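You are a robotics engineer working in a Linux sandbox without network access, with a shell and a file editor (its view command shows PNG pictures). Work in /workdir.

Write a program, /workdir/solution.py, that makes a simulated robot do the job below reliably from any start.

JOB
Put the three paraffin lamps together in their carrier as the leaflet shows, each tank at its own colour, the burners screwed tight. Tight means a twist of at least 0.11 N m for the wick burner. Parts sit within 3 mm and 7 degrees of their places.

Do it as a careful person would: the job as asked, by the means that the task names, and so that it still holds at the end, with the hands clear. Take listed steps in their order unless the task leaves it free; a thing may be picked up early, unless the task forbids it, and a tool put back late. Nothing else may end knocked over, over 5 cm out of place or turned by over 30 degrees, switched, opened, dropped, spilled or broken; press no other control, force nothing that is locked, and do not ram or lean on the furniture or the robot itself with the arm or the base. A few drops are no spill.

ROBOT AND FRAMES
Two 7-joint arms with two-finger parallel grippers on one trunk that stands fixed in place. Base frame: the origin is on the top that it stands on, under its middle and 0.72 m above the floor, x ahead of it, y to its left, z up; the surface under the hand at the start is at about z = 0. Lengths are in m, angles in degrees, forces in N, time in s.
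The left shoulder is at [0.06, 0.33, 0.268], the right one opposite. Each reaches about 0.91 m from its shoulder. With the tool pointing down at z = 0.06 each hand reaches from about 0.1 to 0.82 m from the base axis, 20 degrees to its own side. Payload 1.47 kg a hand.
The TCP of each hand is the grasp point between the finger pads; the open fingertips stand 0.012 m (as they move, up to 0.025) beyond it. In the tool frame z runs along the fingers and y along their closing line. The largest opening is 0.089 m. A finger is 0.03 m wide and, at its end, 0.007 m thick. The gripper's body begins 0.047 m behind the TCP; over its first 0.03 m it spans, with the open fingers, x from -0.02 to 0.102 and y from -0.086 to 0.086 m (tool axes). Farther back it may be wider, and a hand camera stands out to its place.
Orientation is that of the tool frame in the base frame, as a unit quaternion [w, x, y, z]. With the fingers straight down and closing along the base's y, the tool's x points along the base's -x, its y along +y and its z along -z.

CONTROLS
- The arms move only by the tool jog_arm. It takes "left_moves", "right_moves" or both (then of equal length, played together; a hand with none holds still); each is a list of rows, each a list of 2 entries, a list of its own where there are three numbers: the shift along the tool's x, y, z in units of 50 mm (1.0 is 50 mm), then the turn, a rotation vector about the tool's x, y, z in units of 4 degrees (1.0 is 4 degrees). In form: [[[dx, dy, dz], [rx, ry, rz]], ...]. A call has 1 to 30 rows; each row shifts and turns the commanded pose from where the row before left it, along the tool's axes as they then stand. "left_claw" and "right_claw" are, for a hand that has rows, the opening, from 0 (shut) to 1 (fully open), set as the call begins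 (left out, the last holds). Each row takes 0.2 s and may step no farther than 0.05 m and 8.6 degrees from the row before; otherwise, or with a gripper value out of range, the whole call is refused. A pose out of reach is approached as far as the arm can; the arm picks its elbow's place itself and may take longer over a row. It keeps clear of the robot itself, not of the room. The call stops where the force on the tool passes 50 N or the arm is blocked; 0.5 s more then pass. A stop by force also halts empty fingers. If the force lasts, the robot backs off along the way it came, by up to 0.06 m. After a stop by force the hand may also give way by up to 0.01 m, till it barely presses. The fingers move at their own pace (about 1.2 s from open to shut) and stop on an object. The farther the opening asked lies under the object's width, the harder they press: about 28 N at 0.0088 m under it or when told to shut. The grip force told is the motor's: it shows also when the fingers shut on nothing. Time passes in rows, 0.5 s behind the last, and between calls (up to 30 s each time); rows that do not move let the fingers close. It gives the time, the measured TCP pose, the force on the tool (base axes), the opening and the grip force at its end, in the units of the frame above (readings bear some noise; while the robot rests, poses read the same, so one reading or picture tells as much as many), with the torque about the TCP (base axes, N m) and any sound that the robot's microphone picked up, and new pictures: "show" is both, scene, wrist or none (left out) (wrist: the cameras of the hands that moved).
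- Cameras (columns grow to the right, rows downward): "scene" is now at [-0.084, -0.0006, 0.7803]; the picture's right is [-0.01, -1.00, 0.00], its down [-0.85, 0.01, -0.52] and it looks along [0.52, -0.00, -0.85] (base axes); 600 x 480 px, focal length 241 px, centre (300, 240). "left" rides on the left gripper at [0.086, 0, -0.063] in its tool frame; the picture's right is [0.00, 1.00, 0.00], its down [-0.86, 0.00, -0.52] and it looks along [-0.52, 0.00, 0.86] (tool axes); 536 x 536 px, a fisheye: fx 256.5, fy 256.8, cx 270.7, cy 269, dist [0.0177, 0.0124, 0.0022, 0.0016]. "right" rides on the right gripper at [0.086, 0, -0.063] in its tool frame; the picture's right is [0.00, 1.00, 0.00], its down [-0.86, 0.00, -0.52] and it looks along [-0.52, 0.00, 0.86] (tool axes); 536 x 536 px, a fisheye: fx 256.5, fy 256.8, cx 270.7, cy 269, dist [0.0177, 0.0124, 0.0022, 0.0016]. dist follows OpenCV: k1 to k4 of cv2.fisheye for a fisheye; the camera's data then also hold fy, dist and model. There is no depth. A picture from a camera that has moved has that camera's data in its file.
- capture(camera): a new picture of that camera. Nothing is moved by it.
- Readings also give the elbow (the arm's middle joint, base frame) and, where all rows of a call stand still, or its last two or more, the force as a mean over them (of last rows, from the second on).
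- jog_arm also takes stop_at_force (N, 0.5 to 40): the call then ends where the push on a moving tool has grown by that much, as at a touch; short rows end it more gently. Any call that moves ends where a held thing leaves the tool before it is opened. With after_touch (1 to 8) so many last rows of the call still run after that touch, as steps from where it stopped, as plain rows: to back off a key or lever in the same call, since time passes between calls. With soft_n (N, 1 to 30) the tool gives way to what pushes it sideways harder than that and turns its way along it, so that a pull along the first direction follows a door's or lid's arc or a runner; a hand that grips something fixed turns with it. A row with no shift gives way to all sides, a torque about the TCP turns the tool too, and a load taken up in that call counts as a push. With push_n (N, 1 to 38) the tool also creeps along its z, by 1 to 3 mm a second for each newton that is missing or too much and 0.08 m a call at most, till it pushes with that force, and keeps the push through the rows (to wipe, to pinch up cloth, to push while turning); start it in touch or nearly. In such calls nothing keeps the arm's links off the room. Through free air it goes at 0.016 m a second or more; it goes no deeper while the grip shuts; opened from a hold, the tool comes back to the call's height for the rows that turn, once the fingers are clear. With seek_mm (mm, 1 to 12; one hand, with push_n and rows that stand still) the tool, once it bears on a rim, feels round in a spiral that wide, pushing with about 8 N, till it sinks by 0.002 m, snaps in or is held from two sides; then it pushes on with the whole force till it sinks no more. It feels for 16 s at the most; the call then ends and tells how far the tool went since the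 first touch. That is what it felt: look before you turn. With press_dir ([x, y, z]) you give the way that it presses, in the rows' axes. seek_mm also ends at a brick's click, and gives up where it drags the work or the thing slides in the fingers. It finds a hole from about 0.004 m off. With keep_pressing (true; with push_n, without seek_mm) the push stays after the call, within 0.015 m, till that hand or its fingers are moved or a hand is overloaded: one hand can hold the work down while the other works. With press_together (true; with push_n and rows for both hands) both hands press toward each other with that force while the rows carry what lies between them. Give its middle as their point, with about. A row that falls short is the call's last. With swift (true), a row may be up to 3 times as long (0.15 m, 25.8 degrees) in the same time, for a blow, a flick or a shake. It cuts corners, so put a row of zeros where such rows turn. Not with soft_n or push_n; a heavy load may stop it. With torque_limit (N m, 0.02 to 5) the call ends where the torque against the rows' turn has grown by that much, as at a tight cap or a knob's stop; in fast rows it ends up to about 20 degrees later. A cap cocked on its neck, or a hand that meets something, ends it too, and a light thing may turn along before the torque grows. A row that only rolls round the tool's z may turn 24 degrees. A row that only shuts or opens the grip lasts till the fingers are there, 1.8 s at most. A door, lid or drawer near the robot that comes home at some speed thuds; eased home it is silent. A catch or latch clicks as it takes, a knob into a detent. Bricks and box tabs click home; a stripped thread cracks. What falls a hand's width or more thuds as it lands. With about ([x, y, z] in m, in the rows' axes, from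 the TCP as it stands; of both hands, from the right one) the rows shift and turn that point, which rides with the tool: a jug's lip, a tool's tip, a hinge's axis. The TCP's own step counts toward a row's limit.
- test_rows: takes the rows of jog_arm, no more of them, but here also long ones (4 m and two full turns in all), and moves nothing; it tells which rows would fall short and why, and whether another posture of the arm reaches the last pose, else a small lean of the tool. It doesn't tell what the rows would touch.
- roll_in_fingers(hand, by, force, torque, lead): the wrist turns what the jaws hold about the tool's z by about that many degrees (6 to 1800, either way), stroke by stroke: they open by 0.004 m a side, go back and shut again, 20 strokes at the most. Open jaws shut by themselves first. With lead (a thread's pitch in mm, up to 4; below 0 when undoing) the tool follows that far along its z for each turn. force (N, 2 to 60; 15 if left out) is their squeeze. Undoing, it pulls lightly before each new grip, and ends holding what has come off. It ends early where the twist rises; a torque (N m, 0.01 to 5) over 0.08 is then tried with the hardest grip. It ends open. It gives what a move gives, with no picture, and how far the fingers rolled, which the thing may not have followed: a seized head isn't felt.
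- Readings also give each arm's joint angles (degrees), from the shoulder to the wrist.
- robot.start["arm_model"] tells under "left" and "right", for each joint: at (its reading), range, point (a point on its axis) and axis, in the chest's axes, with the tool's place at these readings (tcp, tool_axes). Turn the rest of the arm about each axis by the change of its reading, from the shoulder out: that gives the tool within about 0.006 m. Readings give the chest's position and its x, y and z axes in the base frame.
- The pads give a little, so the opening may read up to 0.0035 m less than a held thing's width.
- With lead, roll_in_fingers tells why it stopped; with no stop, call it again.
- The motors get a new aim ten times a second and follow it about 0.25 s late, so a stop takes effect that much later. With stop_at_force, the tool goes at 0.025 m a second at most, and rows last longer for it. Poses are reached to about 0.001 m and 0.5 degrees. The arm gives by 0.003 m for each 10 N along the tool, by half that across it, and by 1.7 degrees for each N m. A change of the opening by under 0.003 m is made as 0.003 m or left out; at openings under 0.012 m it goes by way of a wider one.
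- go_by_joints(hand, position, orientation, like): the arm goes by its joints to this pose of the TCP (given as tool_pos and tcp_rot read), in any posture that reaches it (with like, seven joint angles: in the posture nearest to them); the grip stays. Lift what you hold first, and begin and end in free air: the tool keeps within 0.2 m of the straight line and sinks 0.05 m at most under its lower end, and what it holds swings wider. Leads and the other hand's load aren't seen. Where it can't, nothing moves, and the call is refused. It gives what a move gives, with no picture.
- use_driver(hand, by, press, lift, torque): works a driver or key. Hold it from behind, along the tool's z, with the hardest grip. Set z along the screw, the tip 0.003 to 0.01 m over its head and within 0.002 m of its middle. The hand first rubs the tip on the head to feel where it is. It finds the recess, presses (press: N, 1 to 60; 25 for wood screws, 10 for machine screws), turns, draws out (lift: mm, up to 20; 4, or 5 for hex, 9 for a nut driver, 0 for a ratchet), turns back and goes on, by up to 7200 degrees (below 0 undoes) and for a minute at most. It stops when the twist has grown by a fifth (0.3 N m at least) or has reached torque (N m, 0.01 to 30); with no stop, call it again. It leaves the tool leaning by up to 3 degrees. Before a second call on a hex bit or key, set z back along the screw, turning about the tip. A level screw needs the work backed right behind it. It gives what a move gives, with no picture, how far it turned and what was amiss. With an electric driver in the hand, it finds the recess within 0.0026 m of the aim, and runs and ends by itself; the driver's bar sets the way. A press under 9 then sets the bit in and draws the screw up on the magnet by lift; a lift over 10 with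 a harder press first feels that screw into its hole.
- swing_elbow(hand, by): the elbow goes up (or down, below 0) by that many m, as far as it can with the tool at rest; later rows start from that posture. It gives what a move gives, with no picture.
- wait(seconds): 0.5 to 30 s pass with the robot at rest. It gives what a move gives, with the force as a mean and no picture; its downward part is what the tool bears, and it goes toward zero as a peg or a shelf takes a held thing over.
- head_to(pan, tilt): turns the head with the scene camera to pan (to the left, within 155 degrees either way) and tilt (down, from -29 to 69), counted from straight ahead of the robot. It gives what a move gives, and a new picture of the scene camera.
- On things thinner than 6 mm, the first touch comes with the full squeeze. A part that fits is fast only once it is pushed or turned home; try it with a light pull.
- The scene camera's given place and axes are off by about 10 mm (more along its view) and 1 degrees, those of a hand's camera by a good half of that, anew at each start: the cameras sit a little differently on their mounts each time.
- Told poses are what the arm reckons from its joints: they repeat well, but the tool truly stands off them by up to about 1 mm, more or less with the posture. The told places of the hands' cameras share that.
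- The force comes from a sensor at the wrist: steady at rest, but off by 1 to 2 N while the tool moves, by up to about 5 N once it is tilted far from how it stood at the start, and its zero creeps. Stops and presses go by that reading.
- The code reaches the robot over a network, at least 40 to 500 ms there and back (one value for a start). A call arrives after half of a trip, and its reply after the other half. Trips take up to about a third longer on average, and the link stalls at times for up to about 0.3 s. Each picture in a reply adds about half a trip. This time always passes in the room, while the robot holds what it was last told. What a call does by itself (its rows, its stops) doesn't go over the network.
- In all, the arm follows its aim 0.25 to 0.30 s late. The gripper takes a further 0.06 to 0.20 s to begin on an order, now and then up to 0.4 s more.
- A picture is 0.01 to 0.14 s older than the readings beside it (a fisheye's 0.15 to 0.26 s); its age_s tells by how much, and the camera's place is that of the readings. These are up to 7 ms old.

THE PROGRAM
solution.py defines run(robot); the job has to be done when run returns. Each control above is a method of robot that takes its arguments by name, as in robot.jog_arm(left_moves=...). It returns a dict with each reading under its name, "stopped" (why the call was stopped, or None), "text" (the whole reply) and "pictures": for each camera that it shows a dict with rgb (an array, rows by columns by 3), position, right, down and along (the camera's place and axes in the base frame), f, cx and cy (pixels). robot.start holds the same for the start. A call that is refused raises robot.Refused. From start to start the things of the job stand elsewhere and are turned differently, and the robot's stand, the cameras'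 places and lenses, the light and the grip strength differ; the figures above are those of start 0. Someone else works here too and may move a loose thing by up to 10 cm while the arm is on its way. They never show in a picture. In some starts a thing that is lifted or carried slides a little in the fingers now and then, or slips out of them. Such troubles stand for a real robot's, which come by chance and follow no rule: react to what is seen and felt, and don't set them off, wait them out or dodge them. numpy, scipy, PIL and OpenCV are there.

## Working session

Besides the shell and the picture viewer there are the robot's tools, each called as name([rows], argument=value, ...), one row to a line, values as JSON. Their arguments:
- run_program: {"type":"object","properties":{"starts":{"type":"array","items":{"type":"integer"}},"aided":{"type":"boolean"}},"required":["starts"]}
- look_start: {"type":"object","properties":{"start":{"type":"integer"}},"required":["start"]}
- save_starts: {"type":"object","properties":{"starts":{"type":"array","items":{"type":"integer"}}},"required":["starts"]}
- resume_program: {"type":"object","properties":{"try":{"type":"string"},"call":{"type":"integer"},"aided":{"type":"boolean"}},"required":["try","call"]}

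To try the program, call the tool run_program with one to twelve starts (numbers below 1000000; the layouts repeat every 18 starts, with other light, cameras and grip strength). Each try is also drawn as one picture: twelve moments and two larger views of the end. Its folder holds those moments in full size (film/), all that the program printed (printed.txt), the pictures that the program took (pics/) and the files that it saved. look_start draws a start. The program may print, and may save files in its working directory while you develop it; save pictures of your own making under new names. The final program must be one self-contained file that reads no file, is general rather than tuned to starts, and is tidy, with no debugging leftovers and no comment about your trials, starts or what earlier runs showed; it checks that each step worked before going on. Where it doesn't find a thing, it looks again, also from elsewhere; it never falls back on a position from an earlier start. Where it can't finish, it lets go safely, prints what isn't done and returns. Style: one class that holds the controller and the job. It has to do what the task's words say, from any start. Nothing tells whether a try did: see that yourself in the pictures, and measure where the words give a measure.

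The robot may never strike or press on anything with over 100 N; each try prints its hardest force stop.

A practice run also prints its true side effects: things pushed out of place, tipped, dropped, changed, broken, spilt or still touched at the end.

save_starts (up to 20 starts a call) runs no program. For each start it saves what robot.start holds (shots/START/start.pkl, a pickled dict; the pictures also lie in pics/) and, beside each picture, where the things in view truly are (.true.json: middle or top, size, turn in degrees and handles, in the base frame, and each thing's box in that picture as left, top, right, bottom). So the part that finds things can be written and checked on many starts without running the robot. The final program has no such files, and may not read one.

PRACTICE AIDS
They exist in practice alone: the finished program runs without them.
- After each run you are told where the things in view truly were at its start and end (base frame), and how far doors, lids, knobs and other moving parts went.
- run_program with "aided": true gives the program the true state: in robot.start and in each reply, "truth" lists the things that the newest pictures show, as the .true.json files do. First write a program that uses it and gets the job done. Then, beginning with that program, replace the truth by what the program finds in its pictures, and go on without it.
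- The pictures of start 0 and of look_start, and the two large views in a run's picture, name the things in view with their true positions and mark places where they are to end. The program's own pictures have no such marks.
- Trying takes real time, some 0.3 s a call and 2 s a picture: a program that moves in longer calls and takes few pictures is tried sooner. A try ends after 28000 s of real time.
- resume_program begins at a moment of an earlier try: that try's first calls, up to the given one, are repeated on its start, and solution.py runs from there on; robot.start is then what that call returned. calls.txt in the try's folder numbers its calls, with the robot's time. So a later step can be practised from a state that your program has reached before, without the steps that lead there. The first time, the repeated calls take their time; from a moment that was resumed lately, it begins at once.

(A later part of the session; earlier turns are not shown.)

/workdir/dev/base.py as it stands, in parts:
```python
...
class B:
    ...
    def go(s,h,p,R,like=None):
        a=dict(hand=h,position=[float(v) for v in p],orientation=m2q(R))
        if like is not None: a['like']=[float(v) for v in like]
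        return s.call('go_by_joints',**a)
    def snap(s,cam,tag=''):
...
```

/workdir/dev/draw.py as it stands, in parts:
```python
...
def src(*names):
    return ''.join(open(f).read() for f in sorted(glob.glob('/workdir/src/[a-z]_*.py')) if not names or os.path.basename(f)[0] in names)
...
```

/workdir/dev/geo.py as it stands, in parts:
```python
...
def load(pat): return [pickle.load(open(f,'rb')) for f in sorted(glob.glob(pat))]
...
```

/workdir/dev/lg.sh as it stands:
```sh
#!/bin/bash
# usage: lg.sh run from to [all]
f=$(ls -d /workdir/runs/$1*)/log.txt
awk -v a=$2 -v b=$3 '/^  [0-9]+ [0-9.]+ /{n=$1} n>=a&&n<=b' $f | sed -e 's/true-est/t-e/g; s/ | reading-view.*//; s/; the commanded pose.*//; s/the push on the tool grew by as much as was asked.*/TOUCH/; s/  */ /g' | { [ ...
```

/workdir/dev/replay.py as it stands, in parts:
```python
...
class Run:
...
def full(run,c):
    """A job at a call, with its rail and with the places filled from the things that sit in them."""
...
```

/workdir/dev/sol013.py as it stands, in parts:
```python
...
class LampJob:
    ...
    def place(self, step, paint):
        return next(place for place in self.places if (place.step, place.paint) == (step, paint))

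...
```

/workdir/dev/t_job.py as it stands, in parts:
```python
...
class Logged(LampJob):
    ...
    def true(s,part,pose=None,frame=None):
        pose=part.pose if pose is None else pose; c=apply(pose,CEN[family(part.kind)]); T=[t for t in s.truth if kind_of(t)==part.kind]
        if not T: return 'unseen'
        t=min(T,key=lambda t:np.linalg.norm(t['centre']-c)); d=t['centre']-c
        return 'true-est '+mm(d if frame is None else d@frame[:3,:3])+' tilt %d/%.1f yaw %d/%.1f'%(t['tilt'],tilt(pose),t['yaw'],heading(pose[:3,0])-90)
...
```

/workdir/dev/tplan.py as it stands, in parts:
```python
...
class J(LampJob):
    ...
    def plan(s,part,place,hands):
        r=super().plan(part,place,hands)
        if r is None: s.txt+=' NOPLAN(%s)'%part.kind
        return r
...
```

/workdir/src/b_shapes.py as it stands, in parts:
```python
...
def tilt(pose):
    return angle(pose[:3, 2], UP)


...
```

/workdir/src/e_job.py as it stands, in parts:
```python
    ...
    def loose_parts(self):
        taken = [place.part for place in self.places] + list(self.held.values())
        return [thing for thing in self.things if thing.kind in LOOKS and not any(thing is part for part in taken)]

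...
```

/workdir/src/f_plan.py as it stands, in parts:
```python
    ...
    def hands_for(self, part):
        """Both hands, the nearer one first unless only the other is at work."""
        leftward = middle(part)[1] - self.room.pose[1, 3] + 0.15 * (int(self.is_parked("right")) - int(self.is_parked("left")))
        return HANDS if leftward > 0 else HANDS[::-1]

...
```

```bash
cd /workdir; head -3 runs/016_start60/log.txt | cut -c1-200; python3 - <<'EOF'
import pickle,glob
for f in sorted(glob.glob('/workdir/runs/016_start60/snaps.pkl')):
    s=pickle.load(open(f,'rb')); print(s['right_joint angles'],s['right_tool_pos'],s['left_joint angles'])
EOF
for r in runs/013_* runs/016_*; do echo -n "${r#runs/} "; grep -A5 SURVEY $r/log.txt | grep -E 'leaflet|rack|rail|carrier' | awk '{printf "%s %s %s %s %s|", $1,$2,$3,$6,$7}'; grep -h SURVEY $r/log.txt | cut -d'[' -f1; done | sed 's/carrier//; s/leaflet/L/; s/SURVEY//'; echo; grep -c OFF runs/016_*/log.txt | tr '\n' ' ' | sed 's/runs.016_start//g; s/.log.txt//g'
```

```text
  1 1.2 jog_ l [0.389, -0.0401, 0.3295] [43, 3, 5, 97, 0, 80, -132] w 0.0888 F [0.1, 0.2, -0.1]    
  2 2.6 jog_ r [0.1861, -0.7097, 0.3302] [-73, -15, 1, 116, 0, 79, 108] w 0.0888 F [0.1, 0.0, -0.2]    
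  3 5.1 go_b l [0.4813, 0.1379, 0.4555] [66, -2, -40, 82, 0, 95, -132] w 0.0888 F [-0.1, -0.3, -0.1]    
[-73.3, -14.9, 1.5, 124.1, 0.4, 70.8, 108.0] [0.1861, -0.71, 0.2782] [43.5, 3.1, 5.0, 99.3, -0.3, 77.5, -131.5]
013_start36  [260.4 14.3 -0.2> 0|L [396.0 24.9 -0.6> 0|rack [309.6 314.4 -2.7> 0.6|rail [301.9 -387.9 0.2> 0.65| {} 
013_start37  [310.2 -34.5 -0.1> 0|L [438.8 -34.3 -0.0> 0|rack [349.9 244.6 -0.5> 0.58|rail [350.7 -436.5 0.0> 0.7| {} 
013_start38  [310.5 64.7 -0.1> 0|L [439.5 66.9 -0.3> 0|rack [350.4 343.3 -0.3> 0.59|rail [351.3 -338.0 0.0> 0.65| {} 
013_start39  [259.9 114.6 -0.1> 0|L [388.5 114.6 0.2> 0|rack [320.5 402.2 0.1> 0.43|rail [300.4 -287.3 0.1> 0.63| {} 
013_start40  [260.0 14.6 -0.3> 0|L [399.8 17.8 2.0> 0|rack [320.6 311.9 -2.8> 0.48|rail [300.1 -388.3 0.0> 0.67| {} 
013_start43  [310.3 -84.4 0.0> 0|L [438.2 -84.5 0.1> 0|rack [349.5 195.0 -0.8> 0.51|rail [349.8 -486.0 0.0> 0.72| {} 
013_start44  [260.4 -35.2 -0.0> 0|L [389.5 -35.8 0.2> 0|rack [318.1 236.4 9.3> 0.19|rail [301.3 -438.0 0.1> 0.63| {} 
013_start47  [315.8 -37.6 -0.2> 0|L [452.8 -30.0 -0.8> 0|rack [328.4 261.9 -2.9> 0.56|rail [350.1 -437.0 0.1> 0.67| {} 
013_start49  [260.3 113.9 -0.2> 0|L [389.1 114.1 0.1> 0|rack [295.0 413.2 -2.2> 0.59|rail [301.1 -288.6 0.1> 0.64| {} 
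013_start50  [310.2 -34.9 -0.2> 0|L [438.5 -35.3 0.2> 0|rack [349.9 244.3 -0.6> 0.62|rail [351.2 -436.9 0.1> 0.65| {} 
013_start51  [259.9 -185.1 -0.2> 0|L [388.4 -185.3 0.0> 0|rack [300.2 95.0 -0.5> 0.57|rail [300.0 -586.9 0.0> 0.73| {} 
013_start52  [310.4 14.6 -0.2> 0|L [441.5 16.3 -0.0> 0|rack [350.1 293.6 -0.3> 0.62|rail [345.8 -390.2 2.4> 0.62| {} 
016_start56  [309.7 65.2 -0.1> 0|L [438.3 67.6 -0.3> 0|rack [349.2 343.1 -0.2> 0.62|rail [350.5 -336.9 0.1> 0.6| {} 
016_start57  [259.6 115.1 -0.1> 0|L [387.0 115.0 -0.0> 0|rack [313.2 421.9 -16.6> 0.21|rail [159.9 1.0 -0.9> 0.1| {} 
016_start59  [259.2 114.7 -0.2> 0|L [400.3 119.9 0.2> 0|rack [281.9 399.7 -1.3> 0.44|rail [301.3 -287.3 0.2> 0.65| {} 
016_start60  [259.6 -85.1 -0.3> 0|L [412.1 -78.9 2.3> 0|rack [383.9 367.8 28.1> 0.12|rail [341.9 -191.5 2.8> 0.13| {'dome': 1} 
016_start61  [309.7 -85.0 -0.1> 0|L [437.4 -85.8 0.2> 0|rack [369.1 183.1 12.3> 0.19|rail [348.9 -487.4 -0.0> 0.76| {} 
016_start62  [260.4 -35.5 -0.2> 0|L [388.6 -36.3 0.1> 0|rack [317.8 238.0 9.5> 0.19|rail [301.1 -438.4 0.1> 0.66| {} 
016_start63  [310.2 -33.9 -0.2> 0|L [438.8 -35.5 0.4> 0|rack [365.0 286.4 8.2> 0.61|rail [350.9 -437.0 -0.1> 0.67| {} 
016_start64  [310.3 14.8 -0.1> 0|L [436.6 19.3 0.0> 0|rack [351.8 306.5 17.9> 0.3|rail [350.5 -386.8 0.2> 0.65| {} 
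016_start65  [315.9 -37.6 -0.3> 0|L [451.7 -30.1 -0.8> 0|rack [327.9 261.0 -2.8> 0.51|rail [348.8 -437.1 0.0> 0.69| {} 
016_start66  [259.9 115.1 -0.2> 0|L [398.8 115.1 -0.2> 0|rack [321.0 394.7 -0.3> 0.26|rail [301.0 -286.5 0.1> 0.68| {} 
016_start68  [310.5 -34.7 -0.1> 0|L [438.4 -35.8 -0.0> 0|rack [349.9 243.9 -0.7> 0.63|rail [350.0 -437.8 -0.1> 0.72| {} 
016_start71  [310.4 -35.5 -0.3> 0|L [445.4 -37.7 -0.3> 0|rack [363.9 269.6 18.0> 0.19|rail [350.8 -438.1 0.1> 0.66| {} 

56:1 57:2 59:0 60:1 61:9 62:3 63:1 64:0 65:3 66:1 68:3 71:0 
```

```bash
cd /workdir; grep -h -B1 OFF runs/01[36]_*/log.txt | grep -v '^--' | cut -c1-150 | sed 's/ w 0.*\] *OFF/ OFF/; s/ w 0.*//' | head -70; grep -h -A1 REFUSED runs/01[36]_*/log.txt | grep from | cut -c1-420 | awk 'NR%3==1' | head -14
```

```text
PLAN burner [ 0.254 -0.085  0.067] tilt 0 ('left', 'pitch', 0, 'cost 2.8', True, True) cpu 0.2
  224 410.9 go_b l [0.2626, -0.0798, 0.1569] [50, 3, 14, 126, -1, 51, -86] OFF [62, 3, 1, 126, 0, 51, -86]  
  238 443.9 go_b l [0.3682, 0.1396, 0.1872] [24, 4, 11, 118, -6, 84, 147]
  239 445.6 go_b l [0.2559, -0.0764, 0.1414] [39, 4, 26, 128, -2, 49, 146] OFF [51, 3, 13, 128, -1, 49, 145]  
  84 168.6 go_b l [0.4717, 0.3397, 0.2399] [6, -12, -7, 128, -1, 64, -38]
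  85 170.5 go_b l [0.4763, 0.4679, 0.1164] [-5, 4, -13, 132, 2, 44, 11] OFF [-18, 3, 0, 133, 0, 44, 12]  
  288 775.2 jog_ r [0.1799, -0.2858, 0.2894] [-12, -71, 5, 152, 14, 106, -127]
  289 777.2 go_b r [0.1865, -0.2895, 0.2947] [-16, -70, 6, 151, 15, 106, -130] OFF [-20, -35, 8, 130, 7, 88, -129] stoppe
  361 914.6 jog_ r [0.1797, -0.2857, 0.2897] [-12, -71, 5, 152, 14, 106, -126]
  362 915.8 go_b r [0.1867, -0.2895, 0.2944] [-12, -69, 5, 151, 14, 105, -129] OFF [-30, -45, 13, 133, 12, 96, -159] stop
[ -11.  -25.    4.  131.    2.   74. -157.]
  363 917.0 go_b r [0.1873, -0.2894, 0.3073] [-12, -69, 5, 149, 13, 106, -127] OFF [-19, -42, 10, 118, 13, 113, -135] sto
PLAN burner [ 0.008 -0.168  0.058] tilt 62 ('right', 'pitch', 0, 'cost 4.7', True, True) cpu 0.1
  389 633.7 go_b l [0.4733, 0.2316, 0.3142] [29, -1, -7, 104, -15, 90, 152] OFF [65, -1, -43, 103, -16, 90, 153]  
PLAN burner [ 0.023 -0.161  0.024] tilt 79 ('right', 'pitch', -20, 'cost 10.7', True, False) cpu 0.4
  486 813.3 go_b l [0.4745, 0.2307, 0.3128] [42, -1, -20, 104, -14, 90, 152] OFF [72, -1, -50, 104, -15, 90, 152]  
PLAN burner [ 0.023 -0.161  0.024] tilt 79 ('right', 'pitch', -20, 'cost 10.6', True, False) cpu 0.3
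  580 977.6 go_b l [0.4737, 0.2282, 0.3099] [45, -1, -23, 104, -14, 90, 152] OFF [74, -1, -51, 104, -15, 90, 152]  
  1 1.3 jog_ r [0.4345, -0.4685, 0.3301] [-71, -22, 42, 116, 15, 81, 146]
  2 4.5 go_b l [0.5013, 0.1709, 0.4557] [21, -1, -1, 81, 0, 95, -142] OFF [60, -1, -40, 81, 0, 95, -142]  
** NOPLAN 132 burner
  133 480.8 go_b l [0.491, 0.0817, 0.3702] [49, 0, -18, 94, -2, 81, -3] OFF [62, 0, -31, 94, -2, 81, -3]  
  187 559.5 go_b r [0.2647, -0.0794, 0.181] [63, -13, -10, 137, -5, 71, 56]
  188 561.1 go_b r [0.265, -0.0679, 0.0911] [66, 4, -6, 136, -14, 63, 18] OFF [79, 4, -19, 136, -13, 63, 17]  
  131 333.6 go_b l [0.4085, 0.2413, 0.166] [-40, 0, 32, 133, 37, 76, -148]
  132 335.1 go_b l [0.3811, 0.1226, 0.1336] [-23, 1, 47, 132, 18, 62, -145] OFF [-10, 1, 34, 132, 18, 62, -145]  
  255 738.2 go_b r [0.4478, -0.5849, 0.2416] [-41, -2, 8, 117, 0, 65, 33]
  256 740.6 go_b r [0.3781, -0.6399, 0.1397] [-45, 2, 0, 130, 0, 48, 107] OFF [-60, 2, 16, 130, -1, 48, 108]  
  58 131.3 go_b l [0.456, 0.2595, 0.1669] [2, -8, 9, 137, 1, 52, 141]
  59 133.2 go_b l [0.3092, -0.0813, 0.2399] [25, 2, 34, 113, -1, 65, 149] OFF [45, 2, 13, 113, 0, 65, 149]  
  67 145.8 go_b l [0.4682, 0.2808, 0.2236] [12, -11, -5, 129, -1, 62, 125]
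  68 147.4 go_b l [0.469, 0.4666, 0.1225] [-2, 2, -17, 134, 1, 45, 131] OFF [-18, 2, 0, 134, 0, 45, 132]  
  63 145.2 go_b l [0.412, 0.2666, 0.1311] [0, -13, 11, 148, 2, 45, 52]
  64 147.9 go_b l [0.3103, -0.0312, 0.1494] [28, 0, 27, 131, 0, 49, -35] OFF [40, 0, 15, 131, 0, 49, -35]  
  32 64.9 jog_ r [0.214, 0.1163, 0.1379] [54, 7, 17, 124, -3, 49, 2]
  33 68.1 go_b r [0.4608, -0.0384, 0.3634] [55, 0, -18, 96, -1, 79, 2] OFF [72, 0, -36, 96, -1, 79, 2]  
  242 818.6 go_b r [0.107, 0.0781, 0.2814] [63, -5, 18, 111, 4, 83, -59]
  243 821.3 go_b r [0.1012, 0.0536, 0.2108] [60, 0, 20, 118, 6, 81, 18] OFF [73, 0, 7, 118, 7, 81, 18]  
  4 6.9 go_b l [0.4854, 0.3503, 0.5174] [93, -10, -88, 67, -2, 110, -130]
  5 8.4 go_b r [0.1862, -0.6857, 0.3376] [-71, -19, 0, 118, 1, 82, 100] OFF [-50, -58, 5, 139, 4, 99, 16] stopped (right h
PLAN reflector [ 0.261 -0.487  0.075] tilt 0 ('right', 'pitch', 0, 'cost 5.2', True, 'w3') cpu 0.1
  376 1135.2 go_b l [0.4837, 0.082, 0.3784] [38, -1, -8, 94, 0, 82, 19] OFF [72, -1, -42, 94, 0, 82, 20]  
** tipped 633
TAKEOFF red False
** tipped 635
TAKEOFF green False
** tipped 649
TAKEOFF red False
** tipped 651
TAKEOFF green False
** tipped 665
TAKEOFF red False
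** tipped 667
TAKEOFF green False
PLAN chimney [ 0.628 -0.536  0.039] tilt 0 ('right', 'pitch', 0, 'cost 2.9', True, 'w30') cpu 0.1
  697 1818.1 go_b r [0.5354, -0.3731, 0.324] [8, 0, -14, 102, 0, 79, 29] OFF [-5, 0, -1, 101, 0, 79, 29]  
  1048 2661.7 jog_ l [0.0239, -0.1087, 0.1152] [95, 11, -9, 122, 21, 60, 44]
  1049 2665.4 go_b l [0.0203, -0.1016, 0.2787] [71, 0, 25, 107, -1, 83, -51] OFF [57, 0, 39, 107, -1, 83, -51]  
PLAN burner [0.322 0.128 0.02 ] tilt 60 ('left', 'pitch', -30, 'cost 9.3', True, 'w42') cpu 0.4
  126 377.5 go_b l [0.3292, 0.1152, 0.1107] [23, 1, 19, 135, -7, 64, -14] OFF [36, 1, 6, 135, -7, 63, -14]  
** tipped 482
TAKEOFF blue True
** tipped 510
TAKEOFF blue False
  3 5.3 go_b l [0.523, 0.1394, 0.4141] [31, 5, -6, 81, -4, 92, -144]
  4 7.0 go_b l [0.5056, 0.2406, 0.4961] [24, -1, -12, 74, -1, 101, -145] OFF [62, -1, -49, 74, -2, 101, -144]  
** tipped 821
TAKEOFF green False
** tipped 831
TAKEOFF green False
left from [19.5, -53.5, 2.2, 147.7, 1.8, 85.8, 80.5] to [23.4, -86.8, -7.0, 154.4, -7.6, 112.2, 19.9] [0.142 0.335 0.29 ] it found no way there; nothing moved
left from [19.3, -53.7, 2.3, 147.7, 1.9, 85.9, 80.3] to [23.4, -86.8, -7.0, 154.4, -7.6, 112.2, 19.9] [0.142 0.335 0.29 ] it found no way there; nothing moved
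left from [15.3, -1.0, -28.1, 142.8, -120.5, -28.1, 60.9] to [10.9, 15.5, -17.2, 118.0, -60.3, 28.2, 62.0] [0.651 0.44  0.175] it found no way there; nothing moved
left from [15.3, -1.0, -28.1, 142.8, -120.5, -28.1, 60.9] to [13.8, 11.8, -15.4, 124.2, -69.5, 22.9, 68.5] [0.637 0.373 0.166] it found no way there; nothing moved
left from [15.3, -1.0, -28.1, 142.8, -120.5, -28.1, 60.9] to [16.8, 17.0, -19.8, 116.4, -66.9, 25.0, 65.7] [0.674 0.395 0.181] it found no way there; nothing moved
left from [15.3, -1.0, -28.1, 142.8, -120.5, -28.1, 60.9] to [19.6, 1.9, -22.4, 128.8, -65.0, 14.4, 29.1] [0.631 0.347 0.232] it found no way there; nothing moved
left from [85.8, 20.5, -48.5, 65.9, 8.6, 95.8, -27.2] to [77.4, 50.4, -5.5, 63.3, 18.0, 81.8, 38.3] [ 0.174 -0.278  0.096] it found no way there; nothing moved
right from [87.6, 10.7, -11.2, 111.2, -12.4, 102.0, 99.4] to [89.2, 18.7, -17.1, 109.6, -0.3, 92.1, -8.8] [0.178 0.011 0.146] it found no way there; nothing moved
right from [87.6, 10.7, -11.2, 111.2, -12.4, 102.0, 99.4] to [89.7, 9.2, -18.6, 122.3, -3.3, 88.4, -8.5] [ 0.178 -0.045  0.146] it found no way there; nothing moved
right from [87.6, 10.7, -11.2, 111.2, -12.4, 102.0, 99.4] to [95.4, 16.1, -16.5, 113.4, -9.4, 88.6, -18.6] [0.174 0.011 0.146] it found no way there; nothing moved
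```

```bash
cd /workdir; W=170 dev/lg.sh 016_start71 100 128 | head -24; echo ...; W=170 dev/lg.sh 016_start71 195 262 | head -40
```

```text
CONFIRM red red tank True [0.9 0.2 -0.0]<-0.0 0.0 -0.1> like 0.41 t-e [0.4 0.6 -0.0] tilt 0/0.0 yaw -90/-90.2
INSTALL blue burner 206.1
PLAN burner [0.35 0.244 0.054] tilt 18 ('left', 'pitch', 0, 'cost 3.2', True, 'w42') cpu 0.2
IDENT burner 0.54 t-e [-1.7 -0.9 -1.0] tilt 0/14.6 yaw -90/-44.1
PLAN burner [0.35 0.242 0.052] tilt 15 ('left', 'pitch', 0, 'cost 3.1', True, 'w42') cpu 0.2
GRASP True 0.0428 [0.5 0.0 -0.4]<0.0 0.1 0.0> t-e [-2.0 -0.6 0.5] tilt 0/14.6 yaw -90/-43.9
BASE blue tank True [-0.3 -0.0 0.0]<0.0 0.0 -0.2> like 0.56 t-e [-0.3 0.8 -0.0] tilt 0/0.0 yaw -90/-90.5
HELD burner prior: t-e [-0.9 -0.5 0.3] tilt 15/0.3 yaw -116/-70.4 | moved [0.4 0.1 0.8] foot [0.4 0.1 0.8] like 0.28
LOWER burner gap 26.4 off [0.3 0.1] t-e [-2.2 -0.2 0.6] tilt 15/0.2 yaw -116/-70.4
** rim 117 burner 26
BASE blue tank True [0.1 0.2 -0.0]<0.0 0.0 -0.0> like 0.54 t-e [-0.4 0.6 -0.0] tilt 0/0.0 yaw -90/-90.5
HELD burner prior: t-e [-2.3 -0.4 0.1] tilt 15/0.2 yaw -116/-70.4 | moved [-0.6 0.1 -0.1] foot [-0.6 0.1 -0.1] like 0.22
LOWER burner gap 26.5 off [-0.3 -0.9] t-e [-0.9 -0.7 -0.5] tilt 15/0.4 yaw -116/-70.4
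** rim 121 burner 26
BASE blue tank True [-0.1 -0.0 -0.0]<0.0 0.0 -0.1> like 0.54 t-e [-0.3 0.7 -0.0] tilt 0/0.0 yaw -90/-90.5
HELD burner prior: t-e [-1.5 -0.6 -0.5] tilt 15/0.4 yaw -116/-70.4 | moved [-1.0 0.0 -1.3] foot [-1.0 0.0 -1.3] like 0.26
LOWER burner gap 27.2 off [-0.2 -0.8] t-e [-0.8 0.5 -1.3] tilt 15/0.2 yaw -116/-70.9
** rim 125 burner 27
BASE blue tank True [0.2 -0.1 -0.0]<0.0 0.0 -0.1> like 0.54 t-e [-0.5 0.8 -0.0] tilt 0/0.0 yaw -90/-90.6
HELD burner prior: t-e [-0.4 -0.2 1.1] tilt 15/0.2 yaw -116/-70.9 | moved [-0.1 0.0 -0.2] foot [-0.1 0.0 -0.2] like 0.22
...
LOWER burner gap 28.5 off [-0.6 -0.5] t-e [-1.9 -0.4 -1.5] tilt 15/0.3 yaw -120/-70.7
** rim 195 burner 28
HELD burner prior: t-e [-2.8 -0.0 2.4] tilt 10/14.8 yaw -133/-85.0 | moved [1.1 0.0 0.7] foot [1.1 0.0 0.7] like 0.15
LOWER burner gap 2.9 off [1.0 -2.0] t-e [-3.6 0.1 -1.9] tilt 10/14.7 yaw -133/-85.0
INSTALL blue burner 354.7
PLAN burner [0.438 0.244 0.051] tilt 0 ('left', 'pitch', 0, 'cost 3.2', True, 'w42') cpu 0.2
IDENT burner 0.61 t-e [0.0 0.5 -0.5] tilt 0/0.0 yaw -90/-90.0
PLAN burner [0.438 0.242 0.051] tilt 0 ('left', 'pitch', 0, 'cost 2.6', True, 'w42') cpu 0.2
GRASP True 0.0428 [-0.1 0.0 0.5]<-0.0 0.1 -0.0> t-e [0.3 0.4 0.5] tilt 0/0.0 yaw -90/-89.8
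BASE blue tank True [-0.5 -0.4 0.0]<0.0 0.0 0.1> like 0.56 t-e [0.8 0.6 -0.0] tilt 0/0.0 yaw -90/-90.6
HELD burner prior: t-e [0.1 -0.2 0.3] tilt 0/0.2 yaw -131/-130.6 | moved [-0.1 0.2 0.4] foot [-0.1 0.2 0.4] like 0.55
LOWER burner gap 4.6 off [0.1 0.5] t-e [0.0 0.1 0.4] tilt 0/0.1 yaw -131/-131.1
TEXT clock: 458.8 left_tool_pos: [0.3056, -0.1318, 0.0921] left_tcp_rot: [-0.002, -0.456, 0.89, 0.004] left_contact_force: [0.4, 0.7, 0.0] left_mean force: [0.43, 0.65, -
SCREW True 1072.0 sank 4.1
INSTALL green burner 460.0
PLAN burner [0.231 0.295 0.029] tilt 60 ('left', 'pitch', -50, 'cost 14.7', True, 'w42') cpu 4.4
IDENT burner 0.57 t-e [-0.3 1.0 -0.6] tilt 62/61.8 yaw 53/-60.5
PLAN burner [0.233 0.295 0.029] tilt 62 ('left', 'pitch', -40, 'cost 14.9', True, 'w42') cpu 2.8
IDENT burner 0.56 t-e [0.1 0.4 -0.2] tilt 62/61.9 yaw 53/-60.1
PLAN burner [0.232 0.295 0.029] tilt 62 ('left', 'pitch', -60, 'cost 14.3', True, 'w42') cpu 2.9
IDENT burner 0.58 t-e [-0.0 0.6 -0.7] tilt 62/61.6 yaw 53/-59.7
PLAN burner [0.232 0.295 0.029] tilt 62 ('left', 'pitch', -60, 'cost 14.4', True, 'w42') cpu 2.9
GRASP False 0.052 False False
** MISSED 230 burner
INSTALL green burner 493.5
PLAN burner [0.351 0.24 0.055] tilt 15 ('left', 'pitch', 0, 'cost 3.4', True, 'w42') cpu 0.2
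IDENT burner 0.64 t-e [-0.2 -0.3 -0.3] tilt 0/0.0 yaw -136/-90.0
PLAN burner [0.35 0.243 0.051] tilt 0 ('left', 'pitch', 0, 'cost 3.1', True, 'w42') cpu 0.2
IDENT burner 0.58 t-e [-0.4 -0.1 -1.2] tilt 0/0.0 yaw -136/-90.0
PLAN burner [0.35 0.243 0.052] tilt 0 ('left', 'pitch', 0, 'cost 2.8', True, 'w42') cpu 0.2
GRASP True 0.0428 [0.4 0.0 0.2]<-0.0 -0.1 0.0> t-e [-0.3 0.2 1.2] tilt 0/0.1 yaw -136/-89.9
BASE green tank True [-0.4 -0.4 -0.0]<0.0 0.0 0.0> like 0.49 t-e [-0.1 0.2 -0.0] tilt 0/0.0 yaw -90/-90.4
HELD burner prior: t-e [0.1 -0.1 1.6] tilt 0/0.1 yaw -157/-110.5 | moved [-0.4 0.1 0.9] foot [-0.4 0.1 0.9] like 0.45
LOWER burner gap 4.9 off [0.4 0.3] t-e [-0.1 0.9 0.1] tilt 0/0.1 yaw -157/-110.5
TEXT clock: 600.8 left_tool_pos: [0.3057, -0.0345, 0.093] left_tcp_rot: [0.0, 0.736, -0.677, 0.005] left_contact_force: [0.3, 0.5, -0.6] left_mean force: [0.51, 0.7, -0.6
SCREW True 1072.0 sank 3.7
INSTALL red burner 602.0
PLAN burner [0.232 0.295 0.029] tilt 62 ('left', 'pitch', -30, 'cost 15.0', True, 'w42') cpu 4.1
IDENT burner 0.53 t-e [-0.5 0.1 -1.0] tilt 62/60.7 yaw 53/-58.7
PLAN burner [0.233 0.295 0.03 ] tilt 61 ('left', 'pitch', -40, 'cost 13.9', True, 'w42') cpu 2.3
```

View /workdir/runs/016_start60/film.png

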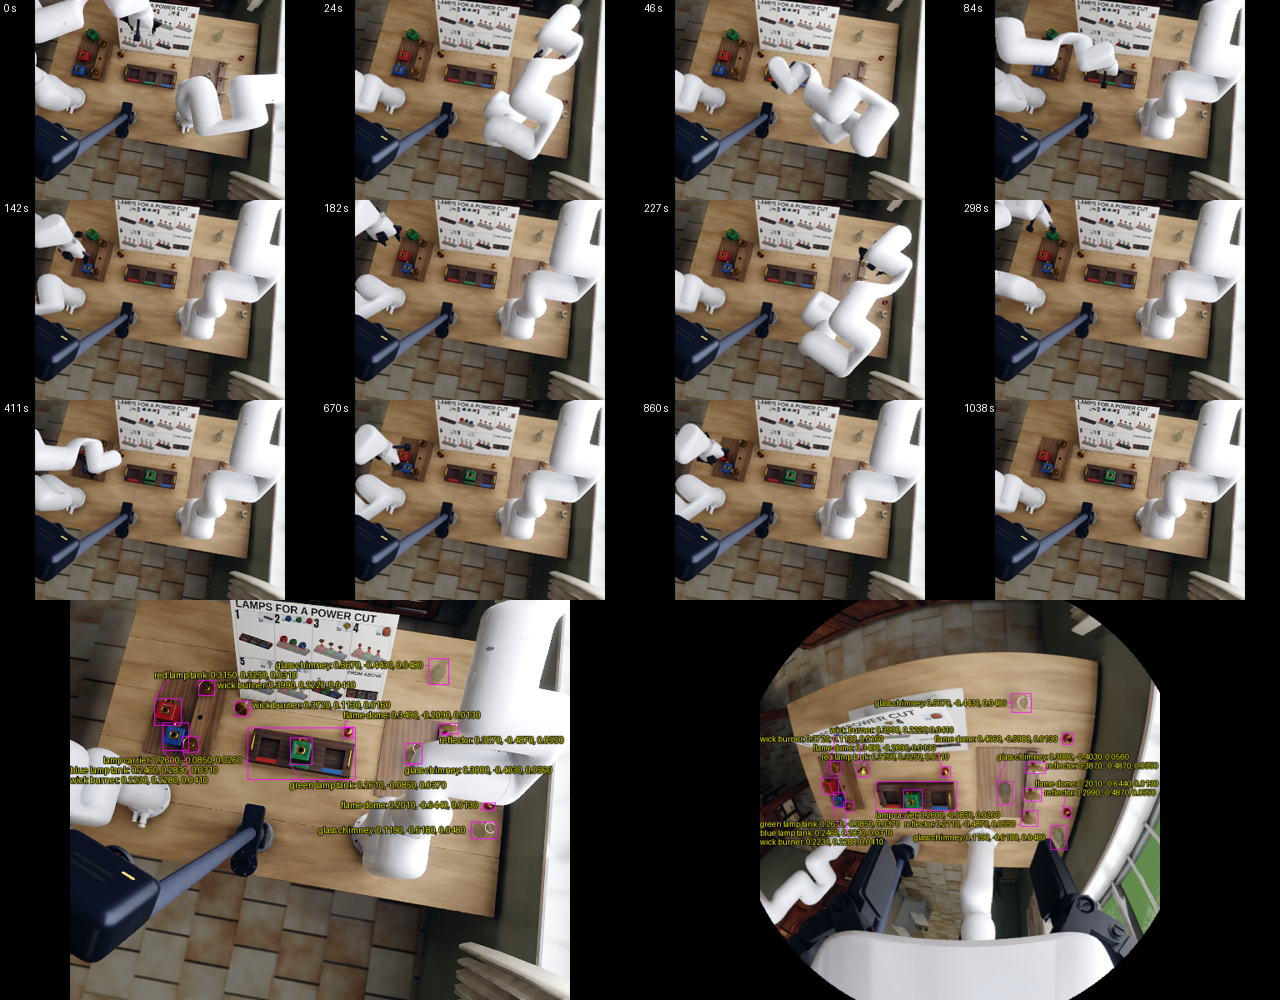

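```bash
cd /workdir; python3 - <<'EOF'
import pickle,glob,numpy as np
for d in sorted(glob.glob('/workdir/runs/01[36]_*')):
    f=open(d+'/snaps.pkl','rb'); s=pickle.load(f); a=pickle.load(f)
    print(d[-2:], 'locate' if 'locate_carrier' in a['stack'] else '', end=' | ')
print()
exec(open('/workdir/dev/draw.py').read()); exec(src(),globals())
for n in range(18):
    s=pickle.load(open(f'shots/{n}/start.pkl','rb'))
    import json
    T=[t for p in glob.glob(f'shots/{n}/pics/*.true.json') for t in (lambda x: x if isinstance(x,list) else x.get('things',[]))(json.load(open(p))) if 'carrier' in t['name']]
    c=np.array(T[0].get('centre',T[0].get('middle')))*[1,1,0]
    print(n,c[:2],'R',(np.array(s['right_tool_pos'])-c).round(2),'elbow',(np.array(s['right_elbow'])-c).round(2),np.round(s['right_joint angles']).astype(int),'L',(np.array(s['left_tool_pos'])-c).round(2))
EOF
```

```text
36  | 37  | 38  | 39  | 40  | 43  | 44  | 47  | 49  | 50  | 51  | 52  | 56  | 57  | 59  | 60  | 61  | 62  | 63  | 64  | 65  | 66  | 68  | 71  | 
0 [0.26  0.015] R [ 0.12 -0.28  0.31] elbow [-0.22 -0.53  0.5 ] [  72  -46  -42  130  -29   88 -139] L [0.11 0.12 0.33]
1 [ 0.31  -0.035] R [ 0.16 -0.42  0.29] elbow [-0.23 -0.25  0.56] [-63 -13  42 117   9  73 156] L [0.15 0.08 0.27]
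2 [0.31  0.065] R [ 0.05 -0.22  0.33] elbow [-0.28 -0.49  0.55] [  60  -28  -22  124  -10   83 -139] L [0.07 0.19 0.3 ]
3 [0.26  0.115] R [ 0.12 -0.21  0.33] elbow [-0.21 -0.48  0.56] [  48  -16  -10  117   -3   79 -141] L [0.12 0.15 0.35]
4 [0.26  0.015] R [ 0.15 -0.23  0.3 ] elbow [-0.19 -0.49  0.53] [  79  -35  -47  125  -25   81 -138] L [0.11 0.11 0.32]
5 [0.26  0.115] R [ 0.11 -0.23  0.33] elbow [-0.23 -0.49  0.56] [  48  -19  -11  120   -4   79 -142] L [0.12 0.15 0.29]
6 [ 0.26  -0.085] R [-0.07 -0.63  0.29] elbow [-0.2  -0.22  0.57] [-74 -15   2 123   1  72 108] L [0.13 0.03 0.28]
7 [ 0.31  -0.085] R [ 0.13 -0.4   0.25] elbow [-0.23 -0.18  0.56] [-71 -18  43 126  13  67 146] L [0.21 0.08 0.26]
8 [ 0.26  -0.035] R [ 0.19 -0.27  0.28] elbow [-0.21 -0.42  0.54] [  68  -31  -53  124  -25   77 -155] L [0.2  0.07 0.29]
9 [ 0.31  -0.035] R [ 0.06 -0.24  0.32] elbow [-0.28 -0.49  0.49] [  71  -49  -41  130  -29   91 -139] L [0.08 0.09 0.3 ]
10 [0.31  0.015] R [ 0.09 -0.25  0.28] elbow [-0.25 -0.51  0.52] [  77  -39  -47  130  -28   80 -138] L [0.07 0.08 0.35]
11 [ 0.315 -0.037] R [ 0.07 -0.22  0.34] elbow [-0.27 -0.47  0.51] [  74  -44  -41  124  -27   92 -139] L [0.07 0.12 0.31]
12 [0.26  0.115] R [ 0.19 -0.23  0.25] elbow [-0.18 -0.43  0.57] [  30   -6    0  119    0   67 -151] L [0.12 0.15 0.3 ]
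13 [0.26  0.115] R [ 0.12 -0.2   0.32] elbow [-0.21 -0.47  0.57] [  46  -15   -8  117   -2   78 -141] L [0.23 0.22 0.25]
14 [ 0.31  -0.035] R [ 0.15 -0.34  0.25] elbow [-0.26 -0.47  0.51] [  72  -40  -63  126  -36   78 -155] L [0.15 0.06 0.34]
15 [ 0.26  -0.185] R [-0.19 -0.55  0.35] elbow [-0.21 -0.12  0.56] [-79 -15  -8 112  -2  82  93] L [0.2  0.15 0.22]
16 [0.31  0.015] R [ 0.05 -0.16  0.34] elbow [-0.27 -0.43  0.55] [  60  -26  -22  121   -9   83 -139] L [0.04 0.15 0.32]
17 [ 0.31  -0.035] R [ 0.07 -0.23  0.33] elbow [-0.27 -0.47  0.5 ] [  73  -44  -41  127  -27   90 -139] L [0.14 0.14 0.28]
```

```bash
cd /workdir; for n in 61 62 71 68 65; do echo "== $n"; grep -E '^\*\*' runs/016_start$n/log.txt | sed 's/^\*\* //; s/ jog_arm stopped in row//; s/ go_by_joints//; s/the held thing left the tool.*/LEFT/; s/reflector/R/g' | grep -v -E '^(rim|REFUSED|->|NOPLAN|LOST)' | cut -c1-60 | sed "s/{.*//" | tr '\n' ';' | cut -c1-1300; echo; done
```

```text
== 61
DROP 74 green tank [0.49 0.35 0.03];SEARCH 78 ;NOROUTE 160 left;NOROUTE 163 left;NOROUTE 166 left;NOROUTE 169 left;RETAKE 192 red burner;DROP 212 dome [ 0.36 -0.18  0.14];SEARCH 216 ;STOPPED 261 4 (right hand): LEFT;SEARCH 263 ;DROP 281 dome [ 0.34 -0.42  0.14];SEARCH 285 ;NOROUTE 296 left;DROP 386 R [ 0.26 -0.49  0.04];SEARCH 390 ;DROP 420 R [ 0.27 -0.45  0.1 ];SEARCH 424 ;DROP 437 R [ 0.43 -0.49  0.06];SEARCH 441 ;SEARCH 466 ;SEARCH 477 ;SEARCH 489 ;SEARCH 498 ;PUSH 508 R;SEARCH 512 ;SEARCH 521 ;SEARCH 530 ;SEARCH 540 ;SEARCH 572 ;SEARCH 604 ;SEARCH 615 ;SEARCH 626 ;STUCK 630 a R can't be put in;tipped 633;tipped 635;RETAKE 635 red R;RETAKE 641 green R;tipped 649;tipped 651;RETAKE 651 red R;RETAKE 657 green R;tipped 665;tipped 667;RETAKE 667 red R;RETAKE 673 green R;DROP 705 chimney [ 0.56 -0.44  0.14];SEARCH 709 ;DROP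 766 chimney [ 0.3  -0.09  0.18];SEARCH 770 ;SEARCH 782 ;DROP 934 chimney [ 0.27 -0.18  0.18];SEARCH 938 ;NOROUTE 948 right;DROP 958 chimney [ 0.21 -0.13  0.06];SEARCH 962 ;MISSED 1001 chimney;NOROUTE 1015 right;NOROUTE 1018 right;NOROUTE 1021 right;NOROUTE 1054 left;NOROUTE 1054 left;NOROUTE 1054 left;STOPPED 1089 5 (left hand): LEFT;SEARCH 1091 ;MISSED 1111 chimney;MISSED 1118 chimney;MISSED 1125 chimney;MISSED 1136 chimney;STUCK 1136 a chimney can't be put in;

== 62
STOPPED 133 4 (left hand): LEFT;SEARCH 135 ;RETAKE 158 green burner;RETAKE 187 red burner;SEARCH 237 ;DROP 301 R [ 0.21 -0.44  0.08];SEARCH 305 ;DROP 402 chimney [ 0.53 -0.33  0.12];SEARCH 406 ;tipped 482;RETAKE 497 blue R;tipped 510;RETAKE 510 blue R;

== 71
MISSED 230 burner;MISSED 257 burner;SEARCH 261 ;DROP 274 burner [0.22 0.25 0.08];SEARCH 278 ;STOPPED 290 4 (left hand): LEFT;SEARCH 292 ;RETAKE 316 red burner;DROP 334 dome [ 0.41 -0.3   0.05];SEARCH 338 ;DROP 418 R [ 0.44 -0.44  0.05];SEARCH 422 ;STOPPED 466 3 (right hand): LEFT;DROP 466 R [ 0.44 -0.44  0.07];SEARCH 470 ;

== 68
DROP 84 green tank [0.42 0.23 0.08];SEARCH 88 ;SEARCH 154 ;RETAKE 197 red burner;DROP 234 dome [ 0.54 -0.31  0.14];SEARCH 238 ;DROP 307 R [ 0.28 -0.32  0.1 ];SEARCH 311 ;DROP 324 R [ 0.35 -0.44  0.08];SEARCH 328 ;DROP 356 R [ 0.35 -0.44  0.06];SEARCH 360 ;DROP 373 R [ 0.35 -0.44  0.08];SEARCH 377 ;DROP 390 R [ 0.35 -0.38  0.1 ];SEARCH 394 ;SEARCH 408 ;SEARCH 422 ;SEARCH 432 ;SEARCH 442 ;SEARCH 456 ;SEARCH 505 ;SEARCH 514 ;SEARCH 530 ;SEARCH 544 ;SEARCH 559 ;SEARCH 573 ;SEARCH 588 ;STUCK 593 a R can't be put in;

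== 65
DROP 62 blue tank [0.22 0.42 0.06];SEARCH 66 ;DROP 151 burner [0.24 0.26 0.08];SEARCH 155 ;RETAKE 174 green burner;RETAKE 197 red burner;DROP 270 R [ 0.3  -0.18  0.1 ];SEARCH 274 ;DROP 355 R [ 0.44 -0.44  0.08];SEARCH 359 ;DROP 424 R [ 0.43 -0.44  0.06];SEARCH 428 ;DROP 441 R [ 0.39 -0.23  0.1 ];SEARCH 445 ;SEARCH 509 ;SEARCH 566 ;PUSH 624 R;SEARCH 633 ;MISSED 646 R;SEARCH 656 ;MISSED 721 R;STOPPED 734 stopped (left hand): LEFT;NOROUTE 734 left;SEARCH 736 ;DROP 749 R [ 0.07 -0.11  0.06];SEARCH 753 ;MISSED 792 R;MISSED 810 R;MISSED 817 R;STUCK 817 a R can't be put in;tipped 821;RETAKE 821 green R;tipped 831;RETAKE 831 green R;tipped 841;RETAKE 841 green R;DROP 861 chimney [ 0.33 -0.15  0.14];SEARCH 865 ;STOPPED 877 5 (right hand): LEFT;DROP 878 chimney [ 0.48 -0.27  0.14];SEARCH 882 ;MISSED 917 chimney;
```

```bash
cd /workdir; for n in 61 62 65 68 71; do echo "== $n"; grep -h TIPPED runs/016_start$n/log.txt | sed 's/TIPPED//; s/true-est//; s/\/0.0 yaw.*//; s/tilt/t/' | tr '\n' ';'; echo; done; W=175 dev/lg.sh 016_start65 819 833 all | sed 's/, / /g' | head -34
```

```text
== 61
 True  [3.9 0.9 -0.5] t 5; True  [-2.4 -0.2 -0.5] t 5; True  [3.4 1.9 -0.5] t 5; True  [-2.1 -0.0 -0.5] t 5; True  [2.9 1.8 -0.5] t 5; True  [-2.1 0.1 -0.5] t 5;
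== 62
 False  [-1.2 -0.1 0.5] t 0; False  [-0.6 1.3 0.5] t 0; False  [-0.9 1.4 -0.6] t 5; False  [-1.1 0.4 0.5] t 0; False  [-0.9 1.5 0.5] t 0; True  [-3.6 1.2 -0.6] t 5; False  [-0.9 0.4 0.5] t 0; False  [-0.6 1.2 0.5] t 0; True  [-4.2 1.6 -0.6] t 5; False  [-0.8 0.6 0.5] t 0; False  [-0.5 1.4 0.5] t 0; False  [0.3 1.6 0.4] t 1; False  [-1.1 0.9 0.5] t 0; False  [-0.8 1.3 0.5] t 0; False  [0.1 1.2 0.4] t 2;
== 65
 False  [0.3 1.2 0.5] t 0; True  [-2.9 -0.2 -0.5] t 5; False  [-0.3 1.3 0.5] t 0; True  [2.7 -0.0 -0.5] t 5; False  [-0.8 1.3 0.5] t 0; True  [2.9 -0.3 -0.5] t 5; False  [-1.2 1.5 0.5] t 0; False  [0.7 1.4 0.5] t 0;
== 68
 False  [0.1 0.7 0.5] t 0; False  [0.1 1.9 0.5] t 0;
== 71
 False  [-0.5 1.0 0.5] t 0; False  [-0.9 0.8 0.5] t 0; False  [-0.9 0.8 0.5] t 0; False  [0.0 1.2 0.5] t 0; False  [0.1 1.1 0.5] t 0; False  [-0.2 0.6 0.5] t 0;
 819 2018.6 jog_ l [0.3425 -0.0005 0.1964] [73 8 -19 111 -9 77 148] w 0.0627 F [2.1 -0.4 1.2] {'show': 'wrist'} 
BASE red tank True [0.9 0.5 0.0]<0.0 0.0 0.0> like 0.42 t-e [1.0 0.4 -0.0] tilt 0/0.0 yaw -89/-89.5
TIPPED False t-e [0.3 1.2 0.5] tilt 0/0.0 yaw -89/-89.5
 820 2021.0 go_b l [0.3136 -0.0884 0.197] [77 14 -12 104 -14 74 130] w 0.0627 F [1.9 -0.5 1.2] 
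 821 2022.0 jog_ l [0.3137 -0.0884 0.197] [77 14 -12 104 -14 74 130] w 0.0627 F [1.7 -0.3 1.2] {'show': 'wrist'} 
BASE green tank True [0.3 -0.1 -0.0]<0.0 0.0 0.0> like 0.36 t-e [-0.2 -0.2 -0.1] tilt 0/0.1 yaw -89/-90.0
TIPPED True t-e [-2.9 -0.2 -0.5] tilt 5/0.0 yaw 91/-90.0
** tipped 821
TAKEOFF green False
** RETAKE 821 green reflector
 822 2024.4 go_b l [0.3435 -0.0365 0.1986] [69 1 -17 121 0 58 142] w 0.0627 F [2.0 -0.1 1.0] 
 823 2026.0 jog_ l [0.3436 -0.0364 0.1986] [69 1 -17 121 0 58 142] w 0.0256 F [2.0 -0.3 1.1] {'show': 'wrist' 'left_claw': 0.292} 
BASE green tank True [-0.1 0.4 -0.0]<0.0 0.0 0.0> like 0.26 t-e [-0.0 -0.6 -0.1] tilt 0/0.1 yaw -89/-90.0
 824 2029.4 jog_ l [0.3439 -0.0367 0.1385] [68 6 -16 126 2 49 140] w 0.0256 F [1.6 -0.4 1.0] {'stop_at_force': 8} 
 825 2031.0 jog_ l [0.344 -0.0365 0.1383] [68 6 -16 126 2 49 141] w 0.0032 F [1.9 -0.2 1.2] {'left_claw': 0.0} 
GRASP True 0.0032 [0.1 0.0 -0.2]<0.0 -0.1 -0.0> t-e [-0.6 -0.9 17.5] tilt 0/0.1 yaw 90/-89.6
 826 2032.4 jog_ l [0.344 -0.0365 0.1383] [68 6 -16 126 2 49 141] w 0.0128 F [1.6 -0.4 1.2] {'left_claw': 0.148} 
 827 2033.9 jog_ l [0.3441 -0.0366 0.1985] [68 1 -16 121 0 58 142] w 0.0128 F [1.7 -0.3 0.8] 
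 828 2035.0 go_b l [0.3426 -0.0263 0.223] [67 -2 -16 120 -1 62 142] w 0.0128 F [1.5 -0.3 0.9] 
 829 2036.0 jog_ l [0.3428 -0.0265 0.2227] [67 -2 -16 120 -1 62 142] w 0.0128 F [1.6 -0.5 1.1] {'show': 'wrist'} 
BASE red tank True [0.6 -0.2 0.0]<0.0 0.0 0.0> like 0.43 t-e [0.4 0.5 -0.0] tilt 0/0.0 yaw -89/-89.5
TIPPED False t-e [-0.3 1.3 0.5] tilt 0/0.0 yaw -89/-89.5
 830 2038.2 go_b l [0.2685 -0.0797 0.2226] [72 -1 -8 119 0 62 93] w 0.0128 F [1.7 -0.5 1.2] 
 831 2039.2 jog_ l [0.2688 -0.0794 0.2226] [72 -1 -8 119 0 62 94] w 0.0128 F [1.6 -0.5 1.0] {'show': 'wrist'} 
BASE green tank True [0.6 -0.6 -0.0]<0.0 0.0 0.1> like 0.55 t-e [-0.6 0.0 -0.1] tilt 0/0.1 yaw -89/-89.9
TIPPED True t-e [2.7 -0.0 -0.5] tilt 5/0.0 yaw 91/-89.9
** tipped 831
TAKEOFF green False
** RETAKE 831 green reflector
 832 2041.4 go_b l [0.3444 -0.0369 0.198] [64 1 -12 121 0 58 142] w 0.0128 F [1.7 -0.5 1.1] 
 833 2042.8 jog_ l [0.3441 -0.0372 0.1981] [64 1 -12 121 0 58 142] w 0.0259 F [1.7 -0.4 0.9] {'show': 'wrist' 'left_claw': 0.292} 
BASE green tank True [-1.1 0.5 -0.0]<0.0 0.0 0.1> like 0.34 t-e [0.5 -0.5 -0.1] tilt 0/0.1 yaw -89/-89.8
```

```bash
cd /workdir; export OMP_NUM_THREADS=1 OPENBLAS_NUM_THREADS=1; cat > /tmp/a.py <<'EOF'
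exec(open('/workdir/dev/replay.py').read())
import time,resource,cProfile,pstats
resource.setrlimit(resource.RLIMIT_AS,(2500<<20,2500<<20))
R=Run('016_start66'); c=R.snaps[-1]['call']; j=full(R,c)
part=[p for p in j.loose_parts() if p.kind=='burner' and tilt(p.pose)>120][0]
pr=cProfile.Profile(); pr.enable(); p=j.plan(part,j.place('burner','blue'),j.hands_for(part)); pr.disable()
print(p and (p.hand,p.pitch,round(p.cost,1),p.final,p.way.width),'peak MB',resource.getrusage(resource.RUSAGE_SELF).ru_maxrss>>10)
pstats.Stats(pr).sort_stats('tottime').print_stats(9)
EOF
python3 /tmp/a.py 2>&1 | cut -c1-130 | grep -v '^$'; free -m | head -2
```

```text
('left', -100, np.float64(20.8), False, 0.0422) peak MB 1818
         2200340 function calls in 45.669 seconds
   Ordered by: internal time
   List reduced from 232 to 9 due to restriction <9>
   ncalls  tottime  percall  cumtime  percall filename:lineno(function)
   141337   14.638    0.000   14.638    0.000 {method 'reduce' of 'numpy.ufunc' objects}
      562   13.351    0.024   28.271    0.050 <string>:100(distance)
      560   10.440    0.019   39.751    0.071 <string>:568(room_at)
     2628    0.863    0.000    1.049    0.000 <string>:500(links)
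     4644    0.846    0.000    0.846    0.000 {built-in method numpy._core._multiarray_umath.c_einsum}
      200    0.427    0.002    2.948    0.015 <string>:509(solve)
      200    0.399    0.002    3.674    0.018 <string>:579(arm_gaps)
    17629    0.285    0.000    0.285    0.000 {method 'nonzero' of 'numpy.ndarray' objects}
               total        used        free      shared  buff/cache   available
Mem:            3984         343        3585          13         275        3641
```

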